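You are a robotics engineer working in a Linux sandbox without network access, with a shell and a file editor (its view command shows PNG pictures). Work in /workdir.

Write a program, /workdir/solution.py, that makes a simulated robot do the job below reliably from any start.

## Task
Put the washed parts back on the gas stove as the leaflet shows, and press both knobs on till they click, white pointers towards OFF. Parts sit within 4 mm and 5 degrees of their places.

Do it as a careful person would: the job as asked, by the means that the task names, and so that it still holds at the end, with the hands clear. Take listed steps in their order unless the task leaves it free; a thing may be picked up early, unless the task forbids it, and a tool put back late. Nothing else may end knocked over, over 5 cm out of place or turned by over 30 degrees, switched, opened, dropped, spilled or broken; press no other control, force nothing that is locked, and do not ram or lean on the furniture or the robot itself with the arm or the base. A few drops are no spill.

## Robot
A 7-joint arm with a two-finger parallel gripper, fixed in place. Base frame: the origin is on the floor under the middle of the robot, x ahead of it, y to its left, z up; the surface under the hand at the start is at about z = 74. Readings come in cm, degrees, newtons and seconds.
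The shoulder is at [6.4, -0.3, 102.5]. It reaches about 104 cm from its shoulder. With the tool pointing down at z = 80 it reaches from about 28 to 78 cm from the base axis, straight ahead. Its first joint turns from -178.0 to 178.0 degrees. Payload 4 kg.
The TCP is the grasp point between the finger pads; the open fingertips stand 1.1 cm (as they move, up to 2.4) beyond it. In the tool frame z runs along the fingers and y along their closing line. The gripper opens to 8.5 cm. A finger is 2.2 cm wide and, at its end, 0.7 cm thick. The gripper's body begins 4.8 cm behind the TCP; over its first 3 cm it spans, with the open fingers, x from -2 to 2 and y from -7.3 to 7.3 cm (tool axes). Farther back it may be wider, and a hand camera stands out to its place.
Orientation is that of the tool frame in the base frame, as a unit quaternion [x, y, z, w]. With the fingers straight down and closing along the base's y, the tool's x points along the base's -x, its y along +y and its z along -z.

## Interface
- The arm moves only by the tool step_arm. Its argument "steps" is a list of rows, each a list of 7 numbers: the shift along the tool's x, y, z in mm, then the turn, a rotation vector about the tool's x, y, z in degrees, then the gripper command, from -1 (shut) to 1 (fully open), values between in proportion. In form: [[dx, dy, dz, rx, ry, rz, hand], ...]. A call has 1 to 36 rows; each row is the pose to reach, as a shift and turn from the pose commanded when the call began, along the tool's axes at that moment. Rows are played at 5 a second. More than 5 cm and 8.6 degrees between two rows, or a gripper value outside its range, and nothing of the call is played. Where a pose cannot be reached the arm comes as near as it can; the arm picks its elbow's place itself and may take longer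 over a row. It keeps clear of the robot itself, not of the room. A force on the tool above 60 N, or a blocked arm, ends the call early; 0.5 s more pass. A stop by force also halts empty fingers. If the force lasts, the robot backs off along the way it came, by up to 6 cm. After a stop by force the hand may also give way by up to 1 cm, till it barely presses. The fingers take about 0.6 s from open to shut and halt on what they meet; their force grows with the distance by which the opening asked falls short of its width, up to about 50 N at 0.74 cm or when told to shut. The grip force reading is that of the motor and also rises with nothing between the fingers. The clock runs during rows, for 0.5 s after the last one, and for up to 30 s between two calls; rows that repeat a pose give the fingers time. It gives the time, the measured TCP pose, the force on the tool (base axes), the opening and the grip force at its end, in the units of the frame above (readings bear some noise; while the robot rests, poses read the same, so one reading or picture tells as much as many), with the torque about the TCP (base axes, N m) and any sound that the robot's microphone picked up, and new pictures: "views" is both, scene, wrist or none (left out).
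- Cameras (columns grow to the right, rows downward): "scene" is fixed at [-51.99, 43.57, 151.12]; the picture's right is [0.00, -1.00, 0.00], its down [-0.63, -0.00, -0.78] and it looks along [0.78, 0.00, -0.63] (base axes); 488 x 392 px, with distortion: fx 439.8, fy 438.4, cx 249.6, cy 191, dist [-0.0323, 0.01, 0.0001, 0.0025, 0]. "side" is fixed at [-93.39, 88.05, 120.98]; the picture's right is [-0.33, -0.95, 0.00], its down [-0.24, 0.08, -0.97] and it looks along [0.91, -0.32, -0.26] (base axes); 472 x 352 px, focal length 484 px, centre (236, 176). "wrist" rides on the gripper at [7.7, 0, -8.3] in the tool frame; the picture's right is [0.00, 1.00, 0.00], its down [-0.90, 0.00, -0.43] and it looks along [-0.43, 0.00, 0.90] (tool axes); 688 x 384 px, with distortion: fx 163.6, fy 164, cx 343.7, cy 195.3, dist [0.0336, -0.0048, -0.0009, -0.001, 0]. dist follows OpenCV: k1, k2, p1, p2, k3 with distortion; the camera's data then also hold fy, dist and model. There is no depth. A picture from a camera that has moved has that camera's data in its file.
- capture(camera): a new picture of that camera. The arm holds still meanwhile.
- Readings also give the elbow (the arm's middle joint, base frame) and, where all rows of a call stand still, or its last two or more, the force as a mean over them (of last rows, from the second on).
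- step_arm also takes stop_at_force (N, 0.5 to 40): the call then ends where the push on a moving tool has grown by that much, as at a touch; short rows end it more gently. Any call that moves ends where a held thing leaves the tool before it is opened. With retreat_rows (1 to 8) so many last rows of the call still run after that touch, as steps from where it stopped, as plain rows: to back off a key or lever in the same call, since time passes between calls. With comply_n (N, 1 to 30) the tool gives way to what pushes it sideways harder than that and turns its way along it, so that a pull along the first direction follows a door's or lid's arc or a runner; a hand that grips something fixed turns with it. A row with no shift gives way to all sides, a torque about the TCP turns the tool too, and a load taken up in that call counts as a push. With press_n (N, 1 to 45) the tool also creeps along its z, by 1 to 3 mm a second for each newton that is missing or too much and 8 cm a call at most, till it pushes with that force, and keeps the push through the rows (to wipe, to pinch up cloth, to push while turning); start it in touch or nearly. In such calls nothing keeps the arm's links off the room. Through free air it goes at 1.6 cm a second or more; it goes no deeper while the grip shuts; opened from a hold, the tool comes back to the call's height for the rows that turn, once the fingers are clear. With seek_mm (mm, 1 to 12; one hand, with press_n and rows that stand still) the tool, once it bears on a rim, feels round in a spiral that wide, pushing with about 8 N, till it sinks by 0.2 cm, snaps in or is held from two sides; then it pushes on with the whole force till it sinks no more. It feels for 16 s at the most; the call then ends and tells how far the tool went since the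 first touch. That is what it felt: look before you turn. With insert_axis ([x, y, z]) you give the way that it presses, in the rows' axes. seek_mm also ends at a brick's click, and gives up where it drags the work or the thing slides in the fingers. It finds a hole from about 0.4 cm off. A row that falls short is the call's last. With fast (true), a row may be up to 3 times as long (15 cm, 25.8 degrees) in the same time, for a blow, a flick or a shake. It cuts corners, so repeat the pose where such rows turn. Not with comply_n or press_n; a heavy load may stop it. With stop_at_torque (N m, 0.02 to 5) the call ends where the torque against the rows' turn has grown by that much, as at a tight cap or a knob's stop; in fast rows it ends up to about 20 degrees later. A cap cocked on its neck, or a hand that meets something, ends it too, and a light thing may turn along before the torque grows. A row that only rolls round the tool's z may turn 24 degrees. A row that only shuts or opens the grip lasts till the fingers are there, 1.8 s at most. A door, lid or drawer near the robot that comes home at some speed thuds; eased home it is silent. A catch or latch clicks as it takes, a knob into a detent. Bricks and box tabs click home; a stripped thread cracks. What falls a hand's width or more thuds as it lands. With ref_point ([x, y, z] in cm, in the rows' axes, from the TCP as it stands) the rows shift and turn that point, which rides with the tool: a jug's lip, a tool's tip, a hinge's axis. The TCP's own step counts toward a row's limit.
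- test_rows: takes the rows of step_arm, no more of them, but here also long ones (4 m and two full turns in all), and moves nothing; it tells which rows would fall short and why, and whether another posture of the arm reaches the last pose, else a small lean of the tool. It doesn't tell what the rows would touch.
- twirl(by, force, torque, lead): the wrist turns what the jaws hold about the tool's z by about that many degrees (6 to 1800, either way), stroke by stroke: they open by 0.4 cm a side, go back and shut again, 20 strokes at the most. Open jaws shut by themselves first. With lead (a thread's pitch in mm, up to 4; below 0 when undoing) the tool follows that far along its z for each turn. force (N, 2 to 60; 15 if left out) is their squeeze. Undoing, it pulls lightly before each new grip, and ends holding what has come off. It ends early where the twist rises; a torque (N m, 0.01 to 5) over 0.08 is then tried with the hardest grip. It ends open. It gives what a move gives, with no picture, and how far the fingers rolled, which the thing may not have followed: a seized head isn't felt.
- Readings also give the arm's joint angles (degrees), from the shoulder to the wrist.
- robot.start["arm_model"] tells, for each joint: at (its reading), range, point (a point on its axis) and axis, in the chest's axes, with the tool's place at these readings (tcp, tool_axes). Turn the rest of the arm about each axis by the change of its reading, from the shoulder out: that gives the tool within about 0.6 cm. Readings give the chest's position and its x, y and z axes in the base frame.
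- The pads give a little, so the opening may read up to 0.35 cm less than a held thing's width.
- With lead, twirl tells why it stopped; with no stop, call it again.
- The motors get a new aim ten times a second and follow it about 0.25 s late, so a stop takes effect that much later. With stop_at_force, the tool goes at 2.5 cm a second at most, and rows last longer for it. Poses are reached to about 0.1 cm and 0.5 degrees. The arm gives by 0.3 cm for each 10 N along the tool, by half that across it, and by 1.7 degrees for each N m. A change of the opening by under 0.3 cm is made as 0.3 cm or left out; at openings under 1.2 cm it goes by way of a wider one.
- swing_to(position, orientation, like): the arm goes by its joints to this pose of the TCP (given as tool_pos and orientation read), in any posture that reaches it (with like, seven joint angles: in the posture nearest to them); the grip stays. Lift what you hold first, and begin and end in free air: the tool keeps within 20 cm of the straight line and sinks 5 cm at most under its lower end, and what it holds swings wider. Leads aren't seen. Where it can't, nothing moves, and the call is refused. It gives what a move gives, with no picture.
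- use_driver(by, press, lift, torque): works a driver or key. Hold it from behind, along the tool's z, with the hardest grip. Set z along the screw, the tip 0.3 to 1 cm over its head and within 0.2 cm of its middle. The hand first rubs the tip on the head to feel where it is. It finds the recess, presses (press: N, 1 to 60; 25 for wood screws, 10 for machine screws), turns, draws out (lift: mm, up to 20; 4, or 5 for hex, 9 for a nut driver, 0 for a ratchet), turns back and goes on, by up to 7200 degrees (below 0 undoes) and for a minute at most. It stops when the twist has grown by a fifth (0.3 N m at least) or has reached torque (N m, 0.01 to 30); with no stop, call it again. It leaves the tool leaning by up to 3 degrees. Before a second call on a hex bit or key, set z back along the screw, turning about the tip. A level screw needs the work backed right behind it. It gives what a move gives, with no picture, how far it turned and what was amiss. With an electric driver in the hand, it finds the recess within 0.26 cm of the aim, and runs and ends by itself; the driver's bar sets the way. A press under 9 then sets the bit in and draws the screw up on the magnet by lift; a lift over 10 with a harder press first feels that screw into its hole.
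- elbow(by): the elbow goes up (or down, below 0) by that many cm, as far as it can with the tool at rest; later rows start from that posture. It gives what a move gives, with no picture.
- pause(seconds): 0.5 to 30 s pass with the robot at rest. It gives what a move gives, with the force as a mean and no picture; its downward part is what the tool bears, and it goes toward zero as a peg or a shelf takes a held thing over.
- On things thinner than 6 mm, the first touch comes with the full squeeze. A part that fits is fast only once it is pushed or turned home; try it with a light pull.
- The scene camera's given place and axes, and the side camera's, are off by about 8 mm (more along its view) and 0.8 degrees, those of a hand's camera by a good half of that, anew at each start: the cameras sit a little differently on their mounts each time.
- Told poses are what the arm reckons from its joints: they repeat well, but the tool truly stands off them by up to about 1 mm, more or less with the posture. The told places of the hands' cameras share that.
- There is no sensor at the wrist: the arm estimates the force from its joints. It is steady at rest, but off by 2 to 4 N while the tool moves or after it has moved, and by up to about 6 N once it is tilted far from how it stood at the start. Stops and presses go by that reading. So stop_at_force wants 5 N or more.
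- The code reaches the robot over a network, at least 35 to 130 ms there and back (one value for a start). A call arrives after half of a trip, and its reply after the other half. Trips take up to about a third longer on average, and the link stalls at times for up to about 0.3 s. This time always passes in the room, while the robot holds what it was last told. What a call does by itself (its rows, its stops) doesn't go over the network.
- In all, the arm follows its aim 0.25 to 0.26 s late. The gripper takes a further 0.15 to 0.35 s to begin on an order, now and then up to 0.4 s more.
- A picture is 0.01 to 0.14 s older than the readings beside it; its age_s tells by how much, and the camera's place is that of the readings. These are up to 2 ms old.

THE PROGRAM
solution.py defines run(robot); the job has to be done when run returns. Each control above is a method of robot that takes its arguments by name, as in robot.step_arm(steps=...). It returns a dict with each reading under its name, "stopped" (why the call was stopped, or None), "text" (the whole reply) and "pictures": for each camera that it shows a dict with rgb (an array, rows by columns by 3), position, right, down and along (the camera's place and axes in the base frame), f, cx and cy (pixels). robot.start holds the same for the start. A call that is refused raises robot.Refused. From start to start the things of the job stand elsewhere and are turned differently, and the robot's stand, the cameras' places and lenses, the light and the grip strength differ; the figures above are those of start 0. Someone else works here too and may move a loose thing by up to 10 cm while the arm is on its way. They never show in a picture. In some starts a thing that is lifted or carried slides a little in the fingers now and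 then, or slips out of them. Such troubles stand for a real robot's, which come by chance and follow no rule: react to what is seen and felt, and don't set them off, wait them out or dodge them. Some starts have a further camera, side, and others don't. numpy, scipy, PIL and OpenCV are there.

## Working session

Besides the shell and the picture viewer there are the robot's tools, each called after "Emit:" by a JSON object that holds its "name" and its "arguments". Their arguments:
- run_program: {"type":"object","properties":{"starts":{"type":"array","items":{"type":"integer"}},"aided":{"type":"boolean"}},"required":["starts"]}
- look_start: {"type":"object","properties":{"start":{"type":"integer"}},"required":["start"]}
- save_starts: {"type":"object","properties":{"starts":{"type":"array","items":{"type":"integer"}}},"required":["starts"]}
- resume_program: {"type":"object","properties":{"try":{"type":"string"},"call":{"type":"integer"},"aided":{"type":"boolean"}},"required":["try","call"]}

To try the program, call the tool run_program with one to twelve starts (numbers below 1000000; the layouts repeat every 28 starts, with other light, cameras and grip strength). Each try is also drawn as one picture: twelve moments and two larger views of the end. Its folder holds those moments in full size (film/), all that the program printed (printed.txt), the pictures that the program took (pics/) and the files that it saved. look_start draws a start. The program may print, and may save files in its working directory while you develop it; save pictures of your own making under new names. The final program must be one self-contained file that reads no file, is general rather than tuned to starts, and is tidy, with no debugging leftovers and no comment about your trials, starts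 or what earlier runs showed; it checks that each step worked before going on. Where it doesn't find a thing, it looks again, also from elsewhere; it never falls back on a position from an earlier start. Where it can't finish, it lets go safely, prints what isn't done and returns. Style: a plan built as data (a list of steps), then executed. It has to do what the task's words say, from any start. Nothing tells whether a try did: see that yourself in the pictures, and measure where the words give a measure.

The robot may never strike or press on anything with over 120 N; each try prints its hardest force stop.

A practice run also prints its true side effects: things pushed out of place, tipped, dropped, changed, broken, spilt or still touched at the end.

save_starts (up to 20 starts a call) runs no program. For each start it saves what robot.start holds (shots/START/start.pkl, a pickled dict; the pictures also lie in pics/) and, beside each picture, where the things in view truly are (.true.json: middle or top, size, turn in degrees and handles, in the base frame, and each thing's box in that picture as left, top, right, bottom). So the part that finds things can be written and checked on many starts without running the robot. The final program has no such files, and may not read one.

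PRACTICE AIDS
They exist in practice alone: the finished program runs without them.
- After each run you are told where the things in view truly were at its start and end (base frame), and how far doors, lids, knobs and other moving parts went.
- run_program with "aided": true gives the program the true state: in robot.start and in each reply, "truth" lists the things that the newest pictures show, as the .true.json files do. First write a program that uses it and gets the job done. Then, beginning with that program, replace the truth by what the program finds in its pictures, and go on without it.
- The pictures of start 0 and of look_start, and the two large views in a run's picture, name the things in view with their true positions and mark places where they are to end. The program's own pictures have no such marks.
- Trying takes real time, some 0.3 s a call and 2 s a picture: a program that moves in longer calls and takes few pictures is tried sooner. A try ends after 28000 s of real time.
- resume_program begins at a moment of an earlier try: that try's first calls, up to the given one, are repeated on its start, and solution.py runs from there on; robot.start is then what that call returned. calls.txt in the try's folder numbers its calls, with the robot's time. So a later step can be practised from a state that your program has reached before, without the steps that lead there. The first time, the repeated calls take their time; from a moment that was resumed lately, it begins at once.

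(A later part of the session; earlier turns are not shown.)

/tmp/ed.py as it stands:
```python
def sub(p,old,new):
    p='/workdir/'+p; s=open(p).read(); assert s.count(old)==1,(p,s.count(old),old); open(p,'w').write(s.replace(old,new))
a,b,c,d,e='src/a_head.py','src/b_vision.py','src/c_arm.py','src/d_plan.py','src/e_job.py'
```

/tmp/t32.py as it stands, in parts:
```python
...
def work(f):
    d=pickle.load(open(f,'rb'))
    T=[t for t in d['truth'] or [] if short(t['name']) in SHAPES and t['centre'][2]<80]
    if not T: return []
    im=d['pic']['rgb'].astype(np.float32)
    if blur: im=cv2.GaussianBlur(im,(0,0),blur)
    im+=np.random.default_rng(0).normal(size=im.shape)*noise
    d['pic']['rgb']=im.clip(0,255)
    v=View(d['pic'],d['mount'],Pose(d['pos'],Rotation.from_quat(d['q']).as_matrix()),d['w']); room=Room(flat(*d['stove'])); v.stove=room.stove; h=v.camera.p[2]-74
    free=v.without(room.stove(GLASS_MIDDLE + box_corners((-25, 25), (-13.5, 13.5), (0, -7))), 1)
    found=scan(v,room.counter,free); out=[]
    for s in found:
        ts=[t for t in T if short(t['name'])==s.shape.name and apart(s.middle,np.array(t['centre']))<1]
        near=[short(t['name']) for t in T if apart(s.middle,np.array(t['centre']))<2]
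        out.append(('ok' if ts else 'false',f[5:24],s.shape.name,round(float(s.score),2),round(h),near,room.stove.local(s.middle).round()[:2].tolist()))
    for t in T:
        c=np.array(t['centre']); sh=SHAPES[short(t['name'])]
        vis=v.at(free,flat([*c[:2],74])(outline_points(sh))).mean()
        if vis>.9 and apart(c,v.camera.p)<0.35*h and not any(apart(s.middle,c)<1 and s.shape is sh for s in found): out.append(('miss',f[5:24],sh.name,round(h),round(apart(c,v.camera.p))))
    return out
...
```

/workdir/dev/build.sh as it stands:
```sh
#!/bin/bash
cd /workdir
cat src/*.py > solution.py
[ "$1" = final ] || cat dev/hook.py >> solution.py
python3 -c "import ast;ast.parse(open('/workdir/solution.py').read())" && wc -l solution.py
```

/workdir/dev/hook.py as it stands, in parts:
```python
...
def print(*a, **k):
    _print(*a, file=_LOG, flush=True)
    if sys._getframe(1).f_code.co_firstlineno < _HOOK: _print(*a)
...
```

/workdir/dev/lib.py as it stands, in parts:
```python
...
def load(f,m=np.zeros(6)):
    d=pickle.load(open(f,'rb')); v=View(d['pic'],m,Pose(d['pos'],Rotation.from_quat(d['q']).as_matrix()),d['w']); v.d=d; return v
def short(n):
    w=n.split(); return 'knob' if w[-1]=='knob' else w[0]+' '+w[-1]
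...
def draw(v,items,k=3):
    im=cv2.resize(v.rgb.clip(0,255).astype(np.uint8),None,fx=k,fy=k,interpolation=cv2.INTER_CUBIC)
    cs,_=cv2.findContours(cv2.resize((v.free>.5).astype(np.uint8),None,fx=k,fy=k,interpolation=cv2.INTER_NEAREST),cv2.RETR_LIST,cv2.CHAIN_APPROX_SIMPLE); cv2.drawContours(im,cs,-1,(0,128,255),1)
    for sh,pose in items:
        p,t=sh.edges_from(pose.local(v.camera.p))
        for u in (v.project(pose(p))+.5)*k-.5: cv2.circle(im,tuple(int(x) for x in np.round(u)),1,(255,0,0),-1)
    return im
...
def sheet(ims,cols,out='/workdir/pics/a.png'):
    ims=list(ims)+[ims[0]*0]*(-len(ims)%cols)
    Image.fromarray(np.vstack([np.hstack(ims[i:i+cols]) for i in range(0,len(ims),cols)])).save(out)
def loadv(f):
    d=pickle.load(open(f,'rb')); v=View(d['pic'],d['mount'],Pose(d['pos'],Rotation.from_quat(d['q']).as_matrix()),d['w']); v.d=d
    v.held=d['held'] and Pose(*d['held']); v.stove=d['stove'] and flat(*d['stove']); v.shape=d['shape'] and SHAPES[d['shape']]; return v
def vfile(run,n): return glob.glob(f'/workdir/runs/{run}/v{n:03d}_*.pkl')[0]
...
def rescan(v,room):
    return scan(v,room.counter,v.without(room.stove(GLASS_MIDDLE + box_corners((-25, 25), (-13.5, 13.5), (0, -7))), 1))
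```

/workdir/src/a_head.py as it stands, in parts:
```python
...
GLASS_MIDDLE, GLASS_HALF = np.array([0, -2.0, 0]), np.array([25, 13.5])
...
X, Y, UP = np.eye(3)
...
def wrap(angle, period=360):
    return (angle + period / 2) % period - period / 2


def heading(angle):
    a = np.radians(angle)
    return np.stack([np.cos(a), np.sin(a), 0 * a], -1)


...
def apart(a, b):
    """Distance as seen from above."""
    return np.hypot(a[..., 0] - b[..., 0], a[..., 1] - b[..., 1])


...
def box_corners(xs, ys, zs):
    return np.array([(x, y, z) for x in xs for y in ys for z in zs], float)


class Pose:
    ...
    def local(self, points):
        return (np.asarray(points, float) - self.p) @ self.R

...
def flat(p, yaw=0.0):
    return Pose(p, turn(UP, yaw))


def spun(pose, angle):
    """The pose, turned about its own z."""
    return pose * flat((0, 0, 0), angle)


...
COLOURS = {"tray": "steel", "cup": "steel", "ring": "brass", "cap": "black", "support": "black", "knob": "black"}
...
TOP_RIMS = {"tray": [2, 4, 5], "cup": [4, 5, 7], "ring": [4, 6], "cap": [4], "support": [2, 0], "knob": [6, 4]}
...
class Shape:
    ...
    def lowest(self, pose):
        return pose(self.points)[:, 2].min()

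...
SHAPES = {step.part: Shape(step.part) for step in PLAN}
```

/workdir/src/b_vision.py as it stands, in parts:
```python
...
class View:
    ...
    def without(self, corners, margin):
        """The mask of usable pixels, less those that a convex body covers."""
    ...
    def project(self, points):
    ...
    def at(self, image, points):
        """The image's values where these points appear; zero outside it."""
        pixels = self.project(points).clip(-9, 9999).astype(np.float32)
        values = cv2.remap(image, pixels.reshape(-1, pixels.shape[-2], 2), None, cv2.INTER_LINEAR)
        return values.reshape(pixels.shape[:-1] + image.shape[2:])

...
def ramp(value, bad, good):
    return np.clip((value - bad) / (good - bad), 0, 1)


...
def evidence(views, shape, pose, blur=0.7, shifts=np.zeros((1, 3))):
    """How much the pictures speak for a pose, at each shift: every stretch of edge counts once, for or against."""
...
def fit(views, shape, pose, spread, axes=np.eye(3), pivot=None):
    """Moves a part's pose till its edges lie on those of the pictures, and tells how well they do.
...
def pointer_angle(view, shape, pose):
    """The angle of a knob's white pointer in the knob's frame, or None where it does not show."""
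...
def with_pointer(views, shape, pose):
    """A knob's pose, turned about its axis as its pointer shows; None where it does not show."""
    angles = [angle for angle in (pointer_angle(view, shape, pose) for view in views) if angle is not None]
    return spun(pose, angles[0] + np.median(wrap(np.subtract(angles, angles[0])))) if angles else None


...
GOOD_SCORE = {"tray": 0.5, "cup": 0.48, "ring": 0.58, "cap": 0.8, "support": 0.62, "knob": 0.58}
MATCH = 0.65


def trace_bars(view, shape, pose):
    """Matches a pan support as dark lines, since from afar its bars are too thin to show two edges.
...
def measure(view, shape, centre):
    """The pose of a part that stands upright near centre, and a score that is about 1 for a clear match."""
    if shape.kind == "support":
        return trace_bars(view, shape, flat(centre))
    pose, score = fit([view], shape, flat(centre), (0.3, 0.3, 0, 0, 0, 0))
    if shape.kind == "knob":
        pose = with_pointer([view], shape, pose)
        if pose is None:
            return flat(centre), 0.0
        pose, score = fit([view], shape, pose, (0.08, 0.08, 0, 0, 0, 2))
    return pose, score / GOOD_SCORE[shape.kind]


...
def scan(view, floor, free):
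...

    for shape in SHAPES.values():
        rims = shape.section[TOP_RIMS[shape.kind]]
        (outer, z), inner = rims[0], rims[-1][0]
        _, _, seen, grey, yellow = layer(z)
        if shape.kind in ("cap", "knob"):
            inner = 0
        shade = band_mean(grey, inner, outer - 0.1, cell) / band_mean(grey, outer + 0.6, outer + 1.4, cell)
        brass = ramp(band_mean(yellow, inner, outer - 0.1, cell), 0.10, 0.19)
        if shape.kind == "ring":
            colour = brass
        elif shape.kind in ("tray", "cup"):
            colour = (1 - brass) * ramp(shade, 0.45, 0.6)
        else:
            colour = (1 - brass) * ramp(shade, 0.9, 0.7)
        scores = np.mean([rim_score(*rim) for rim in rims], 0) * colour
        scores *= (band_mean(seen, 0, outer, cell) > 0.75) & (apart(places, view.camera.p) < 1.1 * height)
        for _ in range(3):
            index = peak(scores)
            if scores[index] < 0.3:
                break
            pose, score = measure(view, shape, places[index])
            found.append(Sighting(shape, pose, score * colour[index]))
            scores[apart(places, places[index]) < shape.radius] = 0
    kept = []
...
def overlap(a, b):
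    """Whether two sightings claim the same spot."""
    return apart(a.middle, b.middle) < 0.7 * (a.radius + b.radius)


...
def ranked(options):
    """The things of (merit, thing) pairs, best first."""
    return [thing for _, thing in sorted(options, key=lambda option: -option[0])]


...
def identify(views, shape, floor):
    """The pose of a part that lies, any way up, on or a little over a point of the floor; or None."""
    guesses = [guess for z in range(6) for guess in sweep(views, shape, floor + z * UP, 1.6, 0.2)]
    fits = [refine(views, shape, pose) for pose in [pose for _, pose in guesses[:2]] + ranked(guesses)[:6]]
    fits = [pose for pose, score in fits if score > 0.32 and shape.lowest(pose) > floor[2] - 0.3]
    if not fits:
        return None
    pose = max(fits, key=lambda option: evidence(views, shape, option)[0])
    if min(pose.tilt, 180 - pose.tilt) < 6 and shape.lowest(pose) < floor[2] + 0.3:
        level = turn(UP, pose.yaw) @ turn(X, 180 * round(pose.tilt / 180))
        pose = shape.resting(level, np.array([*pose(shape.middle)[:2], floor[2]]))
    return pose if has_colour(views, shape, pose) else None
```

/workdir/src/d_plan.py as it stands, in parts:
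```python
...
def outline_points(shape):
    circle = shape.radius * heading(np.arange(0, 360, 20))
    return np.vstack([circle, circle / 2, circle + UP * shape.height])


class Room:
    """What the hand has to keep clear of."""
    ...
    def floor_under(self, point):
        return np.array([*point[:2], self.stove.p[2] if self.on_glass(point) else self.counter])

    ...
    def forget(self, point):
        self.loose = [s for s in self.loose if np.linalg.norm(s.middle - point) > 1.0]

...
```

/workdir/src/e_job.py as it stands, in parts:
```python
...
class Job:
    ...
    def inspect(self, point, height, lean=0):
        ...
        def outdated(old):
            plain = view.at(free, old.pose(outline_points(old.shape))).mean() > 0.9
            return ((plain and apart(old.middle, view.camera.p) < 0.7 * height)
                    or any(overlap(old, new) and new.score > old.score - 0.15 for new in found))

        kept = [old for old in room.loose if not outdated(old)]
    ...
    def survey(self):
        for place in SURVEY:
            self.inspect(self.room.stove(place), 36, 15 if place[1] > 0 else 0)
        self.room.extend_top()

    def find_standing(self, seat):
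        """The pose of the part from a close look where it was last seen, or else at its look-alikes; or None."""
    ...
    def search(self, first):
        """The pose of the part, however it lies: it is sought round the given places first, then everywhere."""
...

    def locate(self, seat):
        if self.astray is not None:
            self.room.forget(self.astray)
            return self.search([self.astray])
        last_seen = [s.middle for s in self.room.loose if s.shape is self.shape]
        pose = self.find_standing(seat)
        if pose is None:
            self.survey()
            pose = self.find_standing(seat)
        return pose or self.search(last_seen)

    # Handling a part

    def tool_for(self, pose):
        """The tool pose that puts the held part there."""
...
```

View /workdir/pics/a.png

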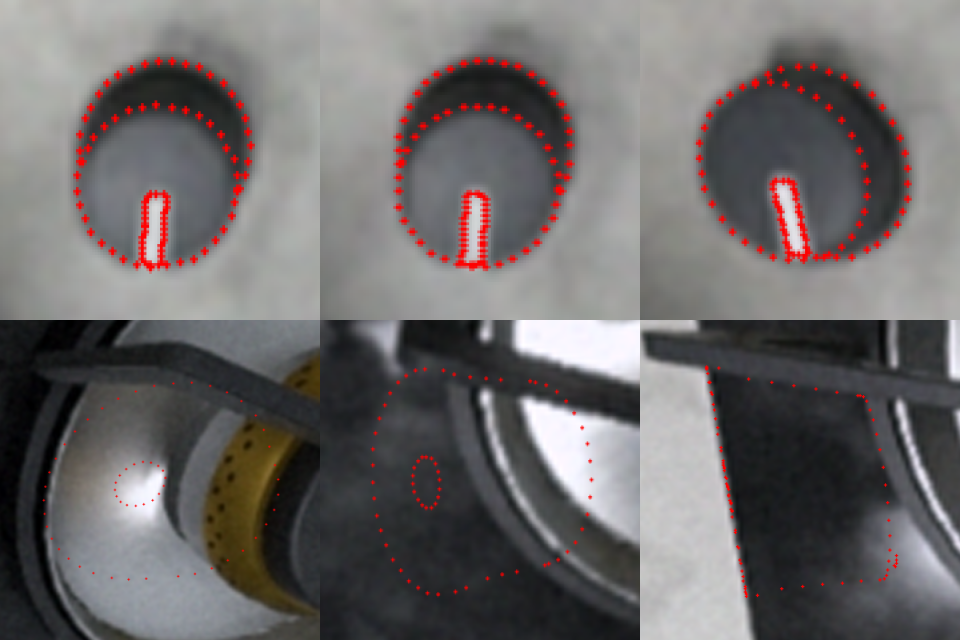

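```bash
cd /workdir; cat > /tmp/t36.py <<'EOF'
exec(open('/workdir/dev/lib.py').read())
import re, multiprocessing as mp
cv2.setNumThreads(1)
jobs=[]
for f in sorted(glob.glob('runs/*/log.txt')):
    run=f.split('/')[1]
    ns=sorted(int(os.path.basename(g)[1:4]) for g in glob.glob(f'runs/{run}/v*_search.pkl'))
    jobs+=[(run,ns[i:i+3]) for i in range(0,len(ns)-2,3)]
def work(j):
    run,ns=j
    try: vs=[loadv(vfile(run,n)) for n in ns]
    except Exception as e: return None
    sh=vs[0].shape; room=Room(vs[0].stove); mid=(vs[0].camera.p+vs[2].camera.p)/2
    floor=room.floor_under(mid)
    if mid[2]-floor[2]>22+sh.radius: return None
    T=[t for v in vs for t in v.d['truth'] or [] if short(t['name'])==sh.name]
    t=min(T,key=lambda t:apart(np.array(t['centre']),mid)) if T else None
    if t and apart(np.array(t['centre']),mid)<5: floor=room.floor_under(np.array(t['centre']))
    p=identify(vs,sh,floor)
    if p is None: return f'{run} {ns[0]} {sh.name} none; truth {t and round(apart(np.array(t["centre"]),mid),1)}'
    return f"{run} {ns[0]} {sh.name} at {room.stove.local(p(sh.middle))} tilt {p.tilt:.0f} err {t and round(np.linalg.norm(p(sh.middle)-t['centre']),1)} score {fit(vs,sh,p,(.01,)*6)[1]:.2f} ev {np.array([evidence([v],sh,p)[0] for v in vs])} low {sh.lowest(p)-floor[2]:.1f}"
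with mp.Pool(2) as P:
    for r in P.imap(work,jobs):
        if r: print(r,flush=True)
EOF
time OMP_NUM_THREADS=1 python3 /tmp/t36.py
```

```text
012_start1 100 knob at [-40.04 -13.8   -6.65] tilt 0 err 0.1 score 0.63 ev [14.29  9.61 11.35] low 0.0
012_start1 115 knob at [ 44.89 -13.38  -6.65] tilt 180 err 0.1 score 0.61 ev [11.57  9.35 11.58] low 0.0
012_start1 123 knob at [40.35 -7.68 -6.01] tilt 96 err 0.1 score 0.57 ev [10.56  4.78  9.94] low 0.1
012_start1 131 knob at [-38.9  -14.86  -6.65] tilt 0 err 0.1 score 0.62 ev [14.26  9.12 10.44] low 0.0
012_start6 105 knob at [43.73  6.67 -6.65] tilt 0 err 0.1 score 0.58 ev [11.07  7.66 13.43] low 0.0
012_start7 92 small support none; truth 58.0
012_start7 95 small support none; truth 59.3
012_start7 101 small support none; truth 104.1
012_start7 104 small support none; truth 87.3
012_start7 110 small support none; truth 50.0
012_start7 113 small support none; truth 51.0
012_start7 119 small support none; truth 5.4
012_start7 122 small support none; truth 43.6
012_start7 128 small support at [37.55  7.95 -4.35] tilt 0 err 0.0 score 0.62 ev [61.94 42.89 62.32] low 0.0
012_start8 41 large cup at [-12.05 -19.71  -6.55] tilt 0 err 0.1 score 0.55 ev [29.68 19.39 31.18] low 0.0
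012_start8 107 knob at [-46.71 -23.3   -6.65] tilt 0 err 0.0 score 0.64 ev [14.43  8.97 13.5 ] low 0.0
013_start10 48 small cup at [  8.89 -32.61  -6.55] tilt 180 err 0.0 score 0.46 ev [12.38  8.02 13.78] low 0.0
013_start10 56 small cup at [ 29.26 -24.55  -6.55] tilt 0 err 0.1 score 0.52 ev [21.47 12.39 21.76] low 0.0
013_start10 92 small cap at [ 43.91 -19.59  -6.95] tilt 0 err 0.1 score 0.74 ev [14.29 11.2  13.65] low 0.0
013_start10 100 small cap at [ 27.3  -10.35  -6.95] tilt 0 err 0.1 score 0.62 ev [5.65 6.63 8.6 ] low 0.0
013_start10 128 knob at [-54.75 -17.22  -6.65] tilt 0 err 0.0 score 0.62 ev [13.35  8.64 13.52] low 0.0
013_start11 111 knob at [ -4.18 -11.9    1.1 ] tilt 0 err 0.2 score 0.46 ev [7.06 6.95 3.95] low 0.0
013_start11 120 knob at [ -4.18 -11.91   1.1 ] tilt 0 err 0.2 score 0.47 ev [7.49 6.81 4.62] low 0.0
013_start11 129 knob at [ -4.17 -11.91   1.1 ] tilt 0 err 0.2 score 0.48 ev [8.03 6.84 4.7 ] low 0.0
013_start11 138 knob at [ -4.18 -11.93   1.1 ] tilt 0 err 0.2 score 0.46 ev [7.08 7.54 3.39] low 0.0
013_start14 104 knob at [ -4.19 -11.92   1.1 ] tilt 0 err 0.2 score 0.48 ev [6.41 6.34 5.5 ] low 0.0
013_start15 40 large cup at [ -3.43 -26.01  -6.55] tilt 0 err 0.1 score 0.53 ev [27.53 17.03 29.06] low 0.0
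013_start15 90 large support at [-36.78   4.15  -4.35] tilt 0 err 0.1 score 0.64 ev [53.15 51.45 44.81] low 0.0
013_start15 117 knob at [-33.66 -22.16  -6.65] tilt 180 err 0.1 score 0.64 ev [11.67  9.81 11.17] low 0.0
013_start15 125 knob at [ 34.52 -19.05  -6.03] tilt 94 err 0.1 score 0.51 ev [6.23 7.6  4.26] low 0.0
013_start15 133 knob at [-35.86  -8.48  -6.65] tilt 0 err 0.1 score 0.60 ev [12.99  7.7   8.95] low 0.0
013_start9 48 small cup at [ 33.82 -23.67  -6.55] tilt 0 err 0.0 score 0.53 ev [20.89 11.52 22.12] low 0.0
013_start9 117 knob at [  4.22 -11.89   1.1 ] tilt 0 err 0.2 score 0.44 ev [5.52 5.5  2.95] low 0.0
014_start18 83 large support at [-36.94  10.54  -4.35] tilt 0 err 0.0 score 0.59 ev [70.16 44.39 67.06] low 0.0
014_start18 105 knob at [-31.42 -11.23  -6.65] tilt 0 err 0.1 score 0.60 ev [13.61  6.25  8.75] low 0.0
014_start18 113 knob at [-26.23  -6.16  -6.65] tilt 180 err 0.1 score 0.55 ev [5.78 4.98 0.  ] low 0.0
014_start21 83 large support at [-40.19   2.54  -4.35] tilt 0 err 0.1 score 0.63 ev [57.73 44.13 53.89] low 0.0
014_start21 98 small support at [38.36  6.09 -4.35] tilt 0 err 0.1 score 0.60 ev [70.45 46.21 68.14] low 0.0
015_start18 4 knob at [-26.24  -6.17  -6.65] tilt 180 err 0.1 score 0.55 ev [6.01 4.87 0.  ] low 0.0
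015_start18 11 knob at [-26.25  -6.17  -6.65] tilt 180 err 0.1 score 0.56 ev [6.11 5.2  0.  ] low 0.0
015_start18 19 knob at [-40.23 -13.32  -6.02] tilt 95 err 0.1 score 0.54 ev [7.33 5.91 6.11] low 0.1
015_start18 27 knob at [ 48.96 -19.63  -6.65] tilt 0 err 0.1 score 0.60 ev [13.19  8.2  13.78] low 0.0
016_start18 4 knob at [-26.22  -6.17  -6.65] tilt 180 err 0.0 score 0.53 ev [5.48 4.7  0.  ] low 0.0
016_start18 10 knob at [-26.23  -6.3   -6.65] tilt 180 err 0.1 score 0.56 ev [6.38 5.15 0.  ] low 0.0
016_start18 17 knob at [-26.23  -6.32  -6.65] tilt 180 err 0.1 score 0.55 ev [5.7  5.05 0.  ] low 0.0
016_start18 25 knob at [-36.61  -4.19  -6.04] tilt 98 err 0.1 score 0.52 ev [8.04 5.1  3.89] low 0.0
016_start18 31 knob at [-36.68  -4.02  -6.02] tilt 98 err 0.1 score 0.54 ev [7.83 5.38 3.91] low 0.1
016_start18 39 knob at [-36.42  -5.19  -6.65] tilt 0 err 0.1 score 0.61 ev [12.63  9.06  7.22] low 0.0
016_start18 45 knob at [-35.73  -6.37  -6.65] tilt 0 err 0.1 score 0.60 ev [12.91  8.68  7.11] low 0.0
017_start22 39 large cup at [  2.41 -22.63  -6.55] tilt 0 err 0.1 score 0.54 ev [29.99 17.35 29.3 ] low 0.0
017_start22 52 small cup at [  8.03 -26.34  -6.55] tilt 0 err 0.1 score 0.51 ev [18.01 11.78 21.23] low 0.0
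017_start22 65 large ring at [31.9  -1.69 -6.85] tilt 0 err 0.1 score 0.64 ev [24.45 20.03 32.68] low 0.0
017_start22 78 small ring at [ -1.92 -23.93  -6.85] tilt 0 err 0.1 score 0.61 ev [19.46 19.9  23.3 ] low 0.0
017_start22 91 large cap at [-30.23 -22.66  -6.95] tilt 0 err 0.1 score 0.78 ev [19.85 15.36 15.96] low 0.0
017_start22 104 small cap at [ 30.41 -14.36  -6.95] tilt 0 err 0.1 score 0.76 ev [13.37 10.64 13.73] low 0.0
017_start22 131 knob at [-32.34  -6.95  -6.65] tilt 0 err 0.1 score 0.60 ev [14.21  6.13  6.52] low 0.0
017_start23 39 large cup at [ -1.95 -26.33  -6.55] tilt 0 err 0.0 score 0.54 ev [29.86 16.62 29.21] low 0.0
017_start23 52 small cup at [  5.14 -24.76  -6.55] tilt 0 err 0.0 score 0.52 ev [21.88 10.29 21.98] low 0.0
017_start23 65 large ring at [ 11.53 -23.8   -6.85] tilt 0 err 0.0 score 0.63 ev [30.92 20.43 31.41] low 0.0
017_start23 78 small ring at [ -4.93 -25.84  -6.85] tilt 0 err 0.0 score 0.62 ev [23.11 17.38 24.91] low 0.0
017_start23 91 large cap at [-19.76 -31.27  -6.95] tilt 0 err 0.0 score 0.76 ev [18.49 13.82 15.36] low 0.0
017_start23 104 small cap at [ 31.67 -25.6   -6.95] tilt 0 err 0.0 score 0.75 ev [14.23 11.01 13.46] low 0.0
017_start23 131 knob at [-47.18 -25.74  -6.65] tilt 0 err 0.1 score 0.61 ev [13.46  8.33 12.41] low 0.0
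018_start18 4 knob at [-26.24  -6.2   -6.65] tilt 180 err 0.1 score 0.56 ev [6.01 5.17 0.  ] low 0.0
018_start18 10 knob at [-25.79  -6.21  -6.65] tilt 180 err 0.1 score 0.54 ev [5.98 4.12 0.  ] low 0.0
018_start18 17 knob at [-25.64  -6.2   -6.62] tilt 167 err 0.2 score 0.55 ev [6.4  4.29 0.  ] low -0.1
018_start18 25 knob at [-36.72  -3.98  -6.  ] tilt 97 err 0.1 score 0.51 ev [7.06 5.75 3.22] low 0.1
018_start18 31 knob at [-36.77  -5.55  -6.65] tilt 0 err 0.1 score 0.61 ev [13.77  9.43  7.73] low 0.0
018_start18 37 knob at [-33.17 -11.57  -6.65] tilt 0 err 0.0 score 0.64 ev [14.32  8.71 11.29] low 0.0
019_start24 42 large cup at [ -6.51 -22.97  -6.55] tilt 0 err 0.0 score 0.53 ev [28.14 15.33 27.99] low 0.0
019_start24 55 small cup at [  5.69 -22.52  -6.18] tilt 38 err 0.1 score 0.55 ev [26.71 12.14 13.59] low -0.1
019_start24 68 large ring at [ 14.03 -22.51  -6.85] tilt 0 err 0.0 score 0.63 ev [29.72 19.59 31.99] low 0.0
019_start24 81 small ring at [-15.54 -23.5   -6.85] tilt 0 err 0.0 score 0.62 ev [20.25 19.06 23.97] low 0.0
019_start24 94 large cap at [-52.33  -2.24  -6.95] tilt 0 err 0.0 score 0.76 ev [19.2  13.93 13.91] low 0.0
019_start24 103 large cap at [-13.62   0.14   4.51] tilt 1 err 0.1 score 0.52 ev [ 9.51 11.13 10.74] low 3.7
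019_start24 110 large cap at [-13.63   0.14   4.48] tilt 1 err 0.1 score 0.52 ev [10.46 10.31  9.98] low 3.6
019_start24 123 small cap at [ 31.75 -10.27  -6.95] tilt 0 err 0.1 score 0.74 ev [12.38  9.91 13.36] low 0.0
019_start24 150 knob at [ 34.06 -20.89  -6.65] tilt 0 err 0.1 score 0.62 ev [11.94  9.01 15.07] low 0.0
019_start25 39 large cup at [ -4.16 -25.7   -6.55] tilt 0 err 0.1 score 0.52 ev [26.75 19.1  29.34] low 0.0
019_start25 52 small cup at [  4.21 -24.54  -6.55] tilt 0 err 0.1 score 0.51 ev [17.75 13.21 24.16] low 0.0
019_start25 65 large ring at [ 13.1  -24.12  -6.85] tilt 0 err 0.1 score 0.59 ev [26.08 22.92 30.09] low 0.0
019_start25 78 small ring at [-13.68 -23.43  -6.85] tilt 0 err 0.1 score 0.61 ev [22.82 18.93 25.85] low 0.0
019_start25 91 large cap at [-14.95 -22.11  -6.95] tilt 0 err 0.1 score 0.73 ev [18.9  14.46 14.52] low 0.0
019_start25 104 small cap at [ 33.95 -25.33  -6.95] tilt 0 err 0.0 score 0.70 ev [12.27 11.55 13.19] low 0.0
019_start25 131 knob at [ 32.32 -21.62  -6.65] tilt 0 err 0.1 score 0.62 ev [13.22  9.41 14.32] low 0.0
020_start18 4 knob at [-26.22  -6.17  -6.65] tilt 180 err 0.0 score 0.55 ev [5.64 5.06 0.  ] low 0.0
020_start18 10 knob at [-25.77 -11.91  -6.65] tilt 180 err 0.0 score 0.56 ev [8.05 7.14 0.  ] low 0.0
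020_start18 18 knob at [-36.36 -10.29  -6.01] tilt 96 err 0.1 score 0.52 ev [7.06 5.84 5.75] low 0.1
020_start18 24 knob at [-31.71 -19.65  -6.1 ] tilt 95 err 0.1 score 0.50 ev [6.07 5.74 6.78] low -0.0
020_start18 32 knob at [-42.08 -17.9   -6.65] tilt 0 err 0.1 score 0.63 ev [13.77  9.27 15.36] low 0.0
020_start18 38 knob at [-32.53 -24.1   -6.65] tilt 0 err 0.1 score 0.61 ev [13.48  8.64 14.83] low 0.0
021_start26 39 large cup at [ -6.66 -22.11  -6.55] tilt 0 err 0.1 score 0.55 ev [32.42 18.39 29.95] low 0.0
021_start26 52 small cup at [  2.53 -26.44  -6.55] tilt 0 err 0.1 score 0.51 ev [20.   11.72 20.68] low 0.0
021_start26 65 large ring at [  2.39 -24.68  -6.85] tilt 0 err 0.2 score 0.60 ev [28.37 21.1  29.75] low 0.0
021_start26 78 small ring at [ -7.68 -24.07  -6.85] tilt 0 err 0.1 score 0.61 ev [21.43 18.8  23.55] low 0.0
021_start26 91 large cap at [-17.27 -22.32  -6.95] tilt 0 err 0.1 score 0.75 ev [18.21 13.86 14.81] low 0.0
021_start26 104 small cap at [ 12.9  -27.27  -6.95] tilt 0 err 0.2 score 0.74 ev [15.27 11.04 12.36] low 0.0
021_start26 131 knob none; truth 20.7
021_start26 134 knob at [-43.54   3.96  -6.65] tilt 0 err 0.2 score 0.59 ev [11.04 10.59  9.31] low 0.0
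021_start27 39 large cup at [ -2.05 -21.71  -6.55] tilt 0 err 0.1 score 0.54 ev [29.64 16.93 30.99] low 0.0
021_start27 52 small cup at [ -1.45 -26.33  -6.55] tilt 0 err 0.1 score 0.52 ev [20.11 12.24 22.93] low 0.0
021_start27 65 large ring at [  8.27 -25.67  -6.85] tilt 0 err 0.1 score 0.60 ev [25.28 22.48 30.81] low 0.0
021_start27 78 small ring at [ -2.49 -25.54  -6.85] tilt 0 err 0.0 score 0.61 ev [20.41 18.71 25.47] low 0.0
021_start27 91 large cap at [-12.4  -25.23  -6.95] tilt 0 err 0.1 score 0.74 ev [18.76 14.29 13.94] low 0.0
021_start27 104 small cap at [ 12.56 -27.23  -6.95] tilt 0 err 0.0 score 0.74 ev [15.29 11.46 11.73] low 0.0
021_start27 131 knob at [ 25.72 -23.26  -6.65] tilt 0 err 0.1 score 0.61 ev [12.74  9.32 12.75] low 0.0
021_start27 145 knob at [-49.18 -15.26  -6.65] tilt 0 err 0.1 score 0.62 ev [13.64  9.   14.64] low 0.0
real	5m52.431s
user	11m34.831s
sys	0m3.707s
```

```bash
cd /workdir; cp -r src dev/src_v2; cat > /tmp/t37.py <<'EOF'
exec(open('/workdir/dev/lib.py').read())
from collections import defaultdict
import multiprocessing as mp
cv2.setNumThreads(1)
def work(f):
    d=pickle.load(open(f,'rb'))
    T=[t for t in d['truth'] or [] if short(t['name']) in SHAPES and t['centre'][2]<80 and not t.get('tilt')]
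    if not T: return []
    v=loadv(f); room=Room(v.stove); h=v.camera.p[2]-74; out=[]
    free=v.without(room.stove(GLASS_MIDDLE + box_corners((-25, 25), (-13.5, 13.5), (0, -7))), 1)
    rng=np.random.default_rng(0)
    for t in T:
        sh=SHAPES[short(t['name'])]; P=flat([*t['centre'][:2],room.counter],t['yaw']+90)
        if v.at(free,P(outline_points(sh))).mean()<.9 or apart(P.p,v.camera.p)>.7*h: continue
        (o,z)=sh.section[TOP_RIMS[sh.kind]][0]; i=0 if sh.kind in('cap','knob') else sh.section[TOP_RIMS[sh.kind]][-1][0]
        ring=lambda a,b: np.vstack([r*heading(np.arange(0,360,360/max(int(r*12),1)))+z*UP for r in np.arange(a+.05,b,.1)])
        I=v.at(v.rgb,P(ring(i,o-.1))); shade=(I.mean()+1)/(v.at(v.grey,P(ring(o+.6,o+1.4))).mean()+1)
        yellow=((I[:,0]-I[:,2])/(I[:,0]+I[:,2]+10)).mean()
        out.append((sh.kind,shade,yellow,evidence([v],sh,P+.15*heading(rng.uniform(0,360)),1.2)[0],evidence([v],sh,P+(sh.radius*.5+1.5)*heading(rng.uniform(0,360)),1.2)[0]))
    return out
fs=[f for f in sorted(glob.glob('runs/*/v*inspect*')) if f[5:8]>='012']
with mp.Pool(2) as p: R=sum(p.map(work,fs,4),[])
for k in COLOURS:
    A=np.array([r[1:] for r in R if r[0]==k]); print(k,len(A))
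    for i,n in enumerate(('shade','yellow','there','moved')): print('   ',n,np.percentile(A[:,i],[0,1,5,50,95,99,100]))
EOF
time OMP_NUM_THREADS=1 python3 /tmp/t37.py
```

```text
tray 117
    shade [0.87 0.91 0.95 1.06 1.26 1.34 1.58]
    yellow [-0.05 -0.05 -0.04 -0.01  0.02  0.03  0.03]
    there [ 4.92  5.39  7.83 17.66 32.89 38.33 38.86]
    moved [-21.12 -20.33 -18.63 -11.49  -5.79  -4.32  -3.61]
cup 129
    shade [0.81 0.84 0.88 1.05 1.18 1.27 1.46]
    yellow [-0.06 -0.06 -0.06 -0.05 -0.03 -0.02 -0.01]
    there [ 0.56  0.63  1.79  5.31 20.5  23.57 24.71]
    moved [-20.18 -19.54 -17.87  -8.91  -2.4   -1.96  -1.8 ]
ring 170
    shade [0.59 0.6  0.62 0.87 1.04 1.15 1.19]
    yellow [0.13 0.18 0.28 0.5  0.54 0.55 0.56]
    there [ 4.15  4.41  5.55 16.56 26.89 29.48 36.13]
    moved [-21.39 -20.14 -16.94  -9.69  -3.79  -3.23  -2.78]
cap 214
    shade [0.29 0.3  0.33 0.41 0.56 0.59 0.67]
    yellow [-0.07 -0.06 -0.06 -0.04  0.    0.    0.02]
    there [ 3.15  3.25  3.73  7.91 13.72 15.43 18.92]
    moved [-7.91 -7.57 -6.54 -3.44 -1.4  -0.94 -0.76]
support 122
    shade [0.36 0.36 0.38 0.44 0.52 0.56 0.57]
    yellow [-0.05 -0.04 -0.03 -0.    0.03  0.05  0.05]
    there [10.07 10.16 11.82 21.24 37.55 43.89 50.02]
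    moved [-25.93 -25.19 -23.7  -14.83  -9.05  -8.05  -6.68]
knob 196
    shade [0.48 0.49 0.51 0.6  0.74 0.86 0.98]
    yellow [-0.07 -0.07 -0.07 -0.05 -0.02 -0.01  0.01]
    there [-0.25  1.19  2.09  4.19  8.26  9.33 10.39]
    moved [-8.58 -7.47 -6.54 -2.99 -1.17 -0.71 -0.48]
real	0m15.941s
user	0m25.524s
sys	0m4.593s
```

```bash
cd /workdir; cat > /tmp/e3.py <<'EOF'
exec(open('/tmp/ed.py').read())
sub(b,'''        else:
            colour = (1 - brass) * ramp(shade, 0.9, 0.7)
''','''        else:
            glare = 0.25 if shape.kind == "knob" else 0  # a knob's top is glossy
            colour = (1 - brass) * ramp(shade - glare, 0.9, 0.7)
''')
sub(b,'''    fits = [pose for pose, score in fits if score > 0.32 and shape.lowest(pose) > floor[2] - 0.3]
    if not fits:
        return None
    pose = max(fits, key=lambda option: evidence(views, shape, option)[0])
''','''    fits = [(evidence(views, shape, pose)[0], pose) for pose, score in fits
            if score > 0.32 and shape.lowest(pose) > floor[2] - 0.3]
    fits = [(total, pose) for total, pose in fits if total > ENOUGH_EVIDENCE]
    if not fits:
        return None
    pose = ranked(fits)[0]
''')
sub(b,'''MATCH = 0.65
''','''MATCH = 0.65
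# The evidence from three close pictures that chance edges do not reach.
ENOUGH_EVIDENCE = 5
''')
sub(e,'''            plain = view.at(free, old.pose(outline_points(old.shape))).mean() > 0.9
            return ((plain and apart(old.middle, view.camera.p) < 0.7 * height)
                    or any(overlap(old, new) and new.score > old.score - 0.15 for new in found))
''','''            gone = (view.at(free, old.pose(outline_points(old.shape))).mean() > 0.9
                    and apart(old.middle, view.camera.p) < 0.7 * height
                    and evidence([view], old.shape, old.pose, 1.2)[0] < -0.3)
            return gone or any(overlap(old, new) and new.score > old.score - 0.15 for new in found)
''')
sub(e,'''    def locate(self, seat):
        if self.astray is not None:
            self.room.forget(self.astray)
            return self.search([self.astray])
        last_seen = [s.middle for s in self.room.loose if s.shape is self.shape]
        pose = self.find_standing(seat)
        if pose is None:
            self.survey()
            pose = self.find_standing(seat)
        return pose or self.search(last_seen)
''','''    def locate(self, seat):
        """The pose of the part as it lies now."""
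        def sighted():
            return [s.middle for s in self.room.loose if s.shape is self.shape]

        if self.astray is not None:
            self.room.forget(self.astray)
            return self.search([self.astray])
        places, pose = sighted(), self.find_standing(seat)
        if pose is None:
            self.survey()
            places, pose = sighted() + places, self.find_standing(seat)
        return pose or self.search(places)
''')
EOF
python3 /tmp/e3.py; dev/build.sh; sed -i 's/apart(c,v.camera.p)<0.35\*h/apart(c,v.camera.p)<0.6*h/' /tmp/t32.py; time OMP_NUM_THREADS=1 python3 /tmp/t32.py 0 0 '023*' '021*' '019*' '013*' '014*' '017*' | grep -v "'false'.*ring'\]"
```

```text
1626 solution.py
356 Counter({'ok': 1030, 'false': 17, 'miss': 5})
('false', '023_start115/v020_i', 'small cap', 0.69, 37, [], [23.0, 25.0])
('miss', '021_start27/v019_in', 'knob', 36, 12)
('false', '019_start24/v019_in', 'small tray', 0.66, 36, ['small support'], [42.0, 4.0])
('false', '013_start10/v017_in', 'small cup', 0.73, 36, ['large cup'], [-6.0, -21.0])
('miss', '013_start11/v018_in', 'small ring', 36, 13)
('miss', '013_start11/v047_in', 'small ring', 36, 13)
('false', '013_start13/v018_in', 'large tray', 0.81, 35, ['small tray'], [-38.0, -27.0])
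('miss', '013_start16/v017_in', 'knob', 36, 14)
('false', '013_start9/v020_ins', 'small cap', 0.72, 37, ['small cup'], [23.0, -24.0])
('false', '014_start19/v077_in', 'knob', 0.66, 30, [], [-15.0, 32.0])
('miss', '017_start22/v018_in', 'small ring', 36, 13)
('false', '017_start22/v061_in', 'large tray', 0.66, 23, ['small support'], [54.0, -5.0])
('cap', False) 153 [0.68 0.85 0.98 1.01]
('cap', True) 99 [0.77 0.92 0.98 1.01]
('cup', False) 70 [0.67 0.93 1.19 1.25]
('cup', True) 52 [0.68 0.84 0.95 1.04]
('knob', False) 86 [0.85 1.   1.08 1.14]
('knob', True) 81 [0.73 0.88 0.98 1.06]
('ring', False) 168 [0.84 0.97 1.06 1.18]
('ring', True) 76 [0.66 0.83 1.   1.15]
('support', False) 39 [0.8  1.01 1.06 1.1 ]
('support', True) 67 [0.72 0.97 1.07 1.12]
('tray', False) 48 [0.97 1.02 1.09 1.13]
('tray', True) 91 [0.74 0.94 1.1  1.22]
real	5m44.213s
user	10m54.812s
sys	0m24.190s
```

```bash
cd /workdir; cat > /tmp/t38.py <<'EOF'
exec(open('/workdir/dev/lib.py').read())
ims=[]
for run,n,name in (('021_start27',19,'knob'),('013_start16',17,'knob'),('013_start11',18,'small ring'),('017_start22',18,'small ring'),('013_start13',18,'small tray'),('013_start9',20,'small cup')):
    v=loadv(vfile(run,n)); room=Room(v.stove); sh=SHAPES[name]; f=rescan(v,room)
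    for t in v.d['truth']:
        if short(t['name'])==name and not any(s.shape is sh and apart(s.middle,np.array(t['centre']))<1 for s in f) and apart(np.array(t['centre']),v.camera.p)<45:
            P=flat([*t['centre'][:2],room.counter],t['yaw']+90); print(run,n,name,room.stove.local(P.p),t.get('tilt'),measure(v,sh,P.p)[1],sh.kind=='knob' and pointer_angle(v,sh,P),[(s.shape.name,round(s.score,2)) for s in f if apart(s.middle,P.p)<5])
            u=v.project(P(sh.middle)); im=draw(v,[],4); ims.append(cv2.getRectSubPix(im,(320,320),tuple(float(x) for x in u*4)))
sheet(ims,3)
EOF
python3 /tmp/t38.py
```

```text
021_start27 19 knob [ 30.05 -12.76  -7.75] 0 0.5388853306669212 -1.256779591592004 []
013_start16 17 knob [-44.08 -27.93  -7.75] 0 0.5762316689379082 0.11270419436595794 []
013_start11 18 small ring [-11.87 -23.76  -7.75] 0 0.756324848105897 False [('large cup', np.float32(0.77))]
017_start22 18 small ring [ -8.77 -27.72  -7.75] 0 0.7622315060572903 False [('large cup', np.float32(0.82))]
013_start13 18 small tray [-38.78 -27.57  -7.75] 0 1.2292935800430438 False [('large tray', np.float32(0.81))]
013_start9 20 small cup [ 21.84 -24.95  -7.75] 0 0.0 False [('small cap', np.float32(0.72))]
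```

View /workdir/pics/a.png

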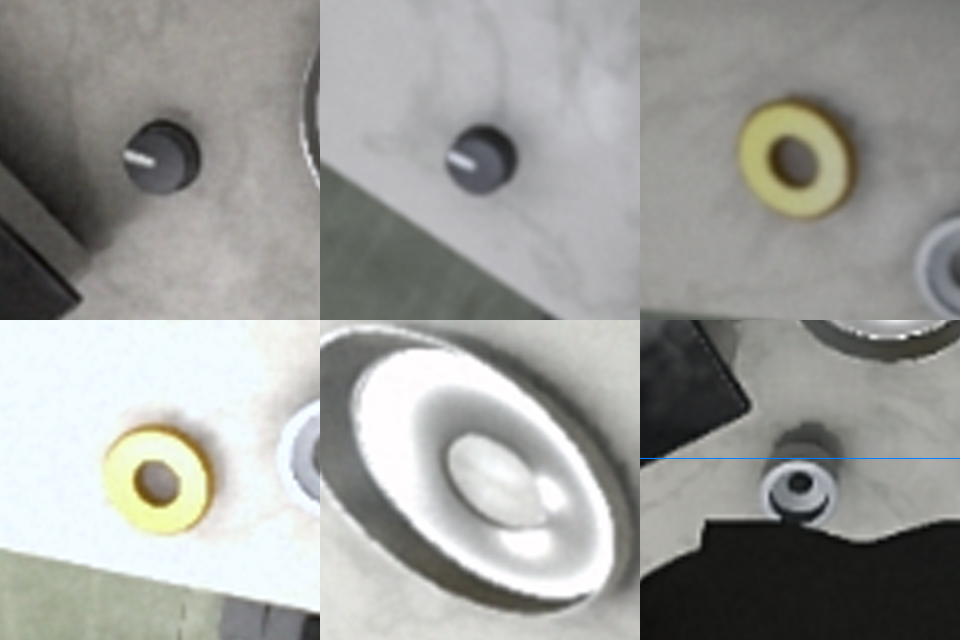

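```bash
cd /workdir; cat > /tmp/t39.py <<'EOF'
exec(open('/workdir/dev/lib.py').read())
sh=SHAPES['knob']
for run,n in (('021_start27',19),('013_start16',17)):
    v=loadv(vfile(run,n)); room=Room(v.stove)
    for t in v.d['truth']:
        if short(t['name'])=='knob' and apart(np.array(t['centre']),v.camera.p)<20:
            P=flat([*t['centre'][:2],room.counter],t['yaw']+90)
            p1,s1=fit([v],sh,flat(P.p),(.3,.3,0,0,0,0)); p2=with_pointer([v],sh,p1); p3,s3=fit([v],sh,p2,(.08,.08,0,0,0,2))
            print(p1.p-P.p,s1,wrap(p2.yaw-P.yaw),p3.p-P.p,s3,'true',fit([v],sh,P,(.08,.08,0,0,0,2))[1])
            print('  ',[ (round(wrap(spun(p1,0).yaw+a-P.yaw))) for a in [pointer_angle(v,sh,p1)]])
EOF
python3 /tmp/t39.py
```

```text
[ 0.69 -0.41  0.  ] 0.2115193427081355 15.43721458331268 [ 0.72 -0.46  0.  ] 0.3125534917868143 true 0.4955275753410577
   [15]
[0.62 0.51 0.  ] 0.26990757578378616 30.414192835413104 [0.61 0.56 0.  ] 0.33421436798398674 true 0.5094839331753654
   [30]
```

```bash
cd /workdir; cat > /tmp/t40.py <<'EOF'
exec(open('/workdir/dev/lib.py').read())
import multiprocessing as mp
cv2.setNumThreads(1)
sh=SHAPES['knob']
def work(f):
    d=pickle.load(open(f,'rb'))
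    T=[t for t in d['truth'] or [] if short(t['name'])=='knob' and t['centre'][2]<80 and not t.get('tilt')]
    if not T: return []
    v=loadv(f); room=Room(v.stove); h=v.camera.p[2]-74; out=[]; rng=np.random.default_rng(1)
    free=v.without(room.stove(GLASS_MIDDLE + box_corners((-25, 25), (-13.5, 13.5), (0, -7))), 1)
    for t in T:
        P=flat([*t['centre'][:2],room.counter],t['yaw']+90)
        if v.at(free,P(outline_points(sh))).mean()<.9 or apart(P.p,v.camera.p)>.8*h: continue
        p,s=measure(v,sh,P.p+.2*heading(rng.uniform(0,360)))
        out.append((h,apart(P.p,v.camera.p),s,apart(p.p,P.p),abs(wrap(p.yaw-P.yaw))))
    return out
fs=[f for f in sorted(glob.glob('runs/*/v*inspect*')) if f[5:8]>='012']
with mp.Pool(2) as p: A=np.array(sum(p.map(work,fs,4),[]))
for n,m in (('close',(A[:,0]<24)&(A[:,1]<5)),('other',~((A[:,0]<24)&(A[:,1]<5)))):
    print(n,m.sum(),'score',np.percentile(A[m,2],[0,2,10,50]),'err',np.percentile(A[m,3],[50,90,98,100]),'yaw',np.percentile(A[m,4],[50,90,98,100]))
EOF
OMP_NUM_THREADS=1 python3 /tmp/t40.py
cat > /tmp/e4.py <<'EOF'
exec(open('/tmp/ed.py').read())
sub(b,'''    pose, score = fit([view], shape, flat(centre), (0.3, 0.3, 0, 0, 0, 0))
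    if shape.kind == "knob":
        pose = with_pointer([view], shape, pose)
        if pose is None:
            return flat(centre), 0.0
        pose, score = fit([view], shape, pose, (0.08, 0.08, 0, 0, 0, 2))
    return pose, score / GOOD_SCORE[shape.kind]
''','''    pose = flat(centre)
    if shape.kind == "knob":
        for slack in (0.2, 0.08):
            pose = with_pointer([view], shape, pose)
            if pose is None:
                return flat(centre), 0.0
            pose, score = fit([view], shape, pose, (slack, slack, 0, 0, 0, 2))
    else:
        pose, score = fit([view], shape, pose, (0.3, 0.3, 0, 0, 0, 0))
    return pose, score / GOOD_SCORE[shape.kind]
''')
sub(b,'cell), 0.10, 0.19)','cell), 0.06, 0.12)')
EOF
python3 /tmp/e4.py; dev/build.sh; OMP_NUM_THREADS=1 python3 /tmp/t40.py
```

```text
close 48 score [0.96 0.96 1.01 1.06] err [0.08 0.13 0.17 0.19] yaw [0.65 1.61 2.17 2.35]
other 165 score [0.58 0.74 0.87 1.02] err [0.1  0.22 0.33 0.84] yaw [ 0.72  2.29  3.74 26.91]
1629 solution.py
close 48 score [0.96 0.96 1.01 1.06] err [0.08 0.13 0.17 0.19] yaw [0.67 1.6  2.15 2.35]
other 165 score [0.73 0.76 0.9  1.02] err [0.1  0.2  0.29 0.36] yaw [0.72 2.2  3.68 4.76]
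```

```bash
cd /workdir; time OMP_NUM_THREADS=1 python3 /tmp/t32.py 0 0 '023*' '021*' '019*' '013*' '014*' '017*' '012*'
```

```text
424 Counter({'ok': 1232, 'false': 19})
('false', '023_start115/v020_i', 'small cap', 0.69, 37, [], [23.0, 25.0])
('false', '023_start115/v021_i', 'small ring', 0.77, 28, ['large ring'], [17.0, -30.0])
('false', '021_start26/v021_in', 'small ring', 0.7, 28, ['large ring'], [15.0, -28.0])
('false', '021_start27/v019_in', 'small ring', 0.71, 36, ['large ring'], [14.0, -25.0])
('false', '021_start27/v020_in', 'large ring', 0.72, 36, ['large ring'], [14.0, -24.0])
('false', '019_start24/v019_in', 'small tray', 0.66, 36, ['small support'], [42.0, 4.0])
('false', '019_start25/v019_in', 'small ring', 0.66, 35, ['large ring'], [16.0, -26.0])
('false', '013_start10/v017_in', 'small cup', 0.73, 36, ['large cup'], [-6.0, -21.0])
('false', '013_start11/v020_in', 'small ring', 0.84, 36, ['large ring'], [14.0, -24.0])
('false', '013_start12/v019_in', 'small ring', 0.79, 37, ['large ring'], [15.0, -24.0])
('false', '013_start13/v018_in', 'large tray', 0.81, 35, ['small tray'], [-38.0, -27.0])
('false', '013_start9/v020_ins', 'small cap', 0.72, 37, ['small cup'], [23.0, -24.0])
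('false', '014_start19/v077_in', 'knob', 0.67, 30, [], [-15.0, 32.0])
('false', '017_start22/v020_in', 'knob', 0.65, 36, [], [17.0, 21.0])
('false', '017_start22/v061_in', 'large tray', 0.66, 23, ['small support'], [54.0, -5.0])
('false', '012_start1/v020_ins', 'large ring', 0.77, 35, ['large ring'], [16.0, -26.0])
('false', '012_start7/v019_ins', 'small ring', 0.83, 37, ['large ring'], [13.0, -20.0])
('false', '012_start7/v021_ins', 'large ring', 0.69, 28, ['large ring'], [15.0, -21.0])
('false', '012_start8/v021_ins', 'small ring', 0.75, 28, ['large ring'], [15.0, -25.0])
('cap', False) 186 [0.68 0.83 0.98 1.01]
('cap', True) 117 [0.77 0.93 0.98 1.01]
('cup', False) 83 [0.67 0.93 1.19 1.25]
('cup', True) 61 [0.68 0.84 0.95 1.05]
('knob', False) 101 [0.85 1.   1.08 1.15]
('knob', True) 98 [0.73 0.86 0.98 1.06]
('ring', False) 198 [0.84 0.97 1.06 1.18]
('ring', True) 94 [0.66 0.78 0.98 1.15]
('support', False) 48 [0.8  1.01 1.06 1.1 ]
('support', True) 80 [0.72 0.98 1.07 1.12]
('tray', False) 56 [0.97 1.02 1.1  1.13]
('tray', True) 110 [0.74 0.93 1.11 1.22]
real	6m37.193s
user	12m38.030s
sys	0m26.229s
```

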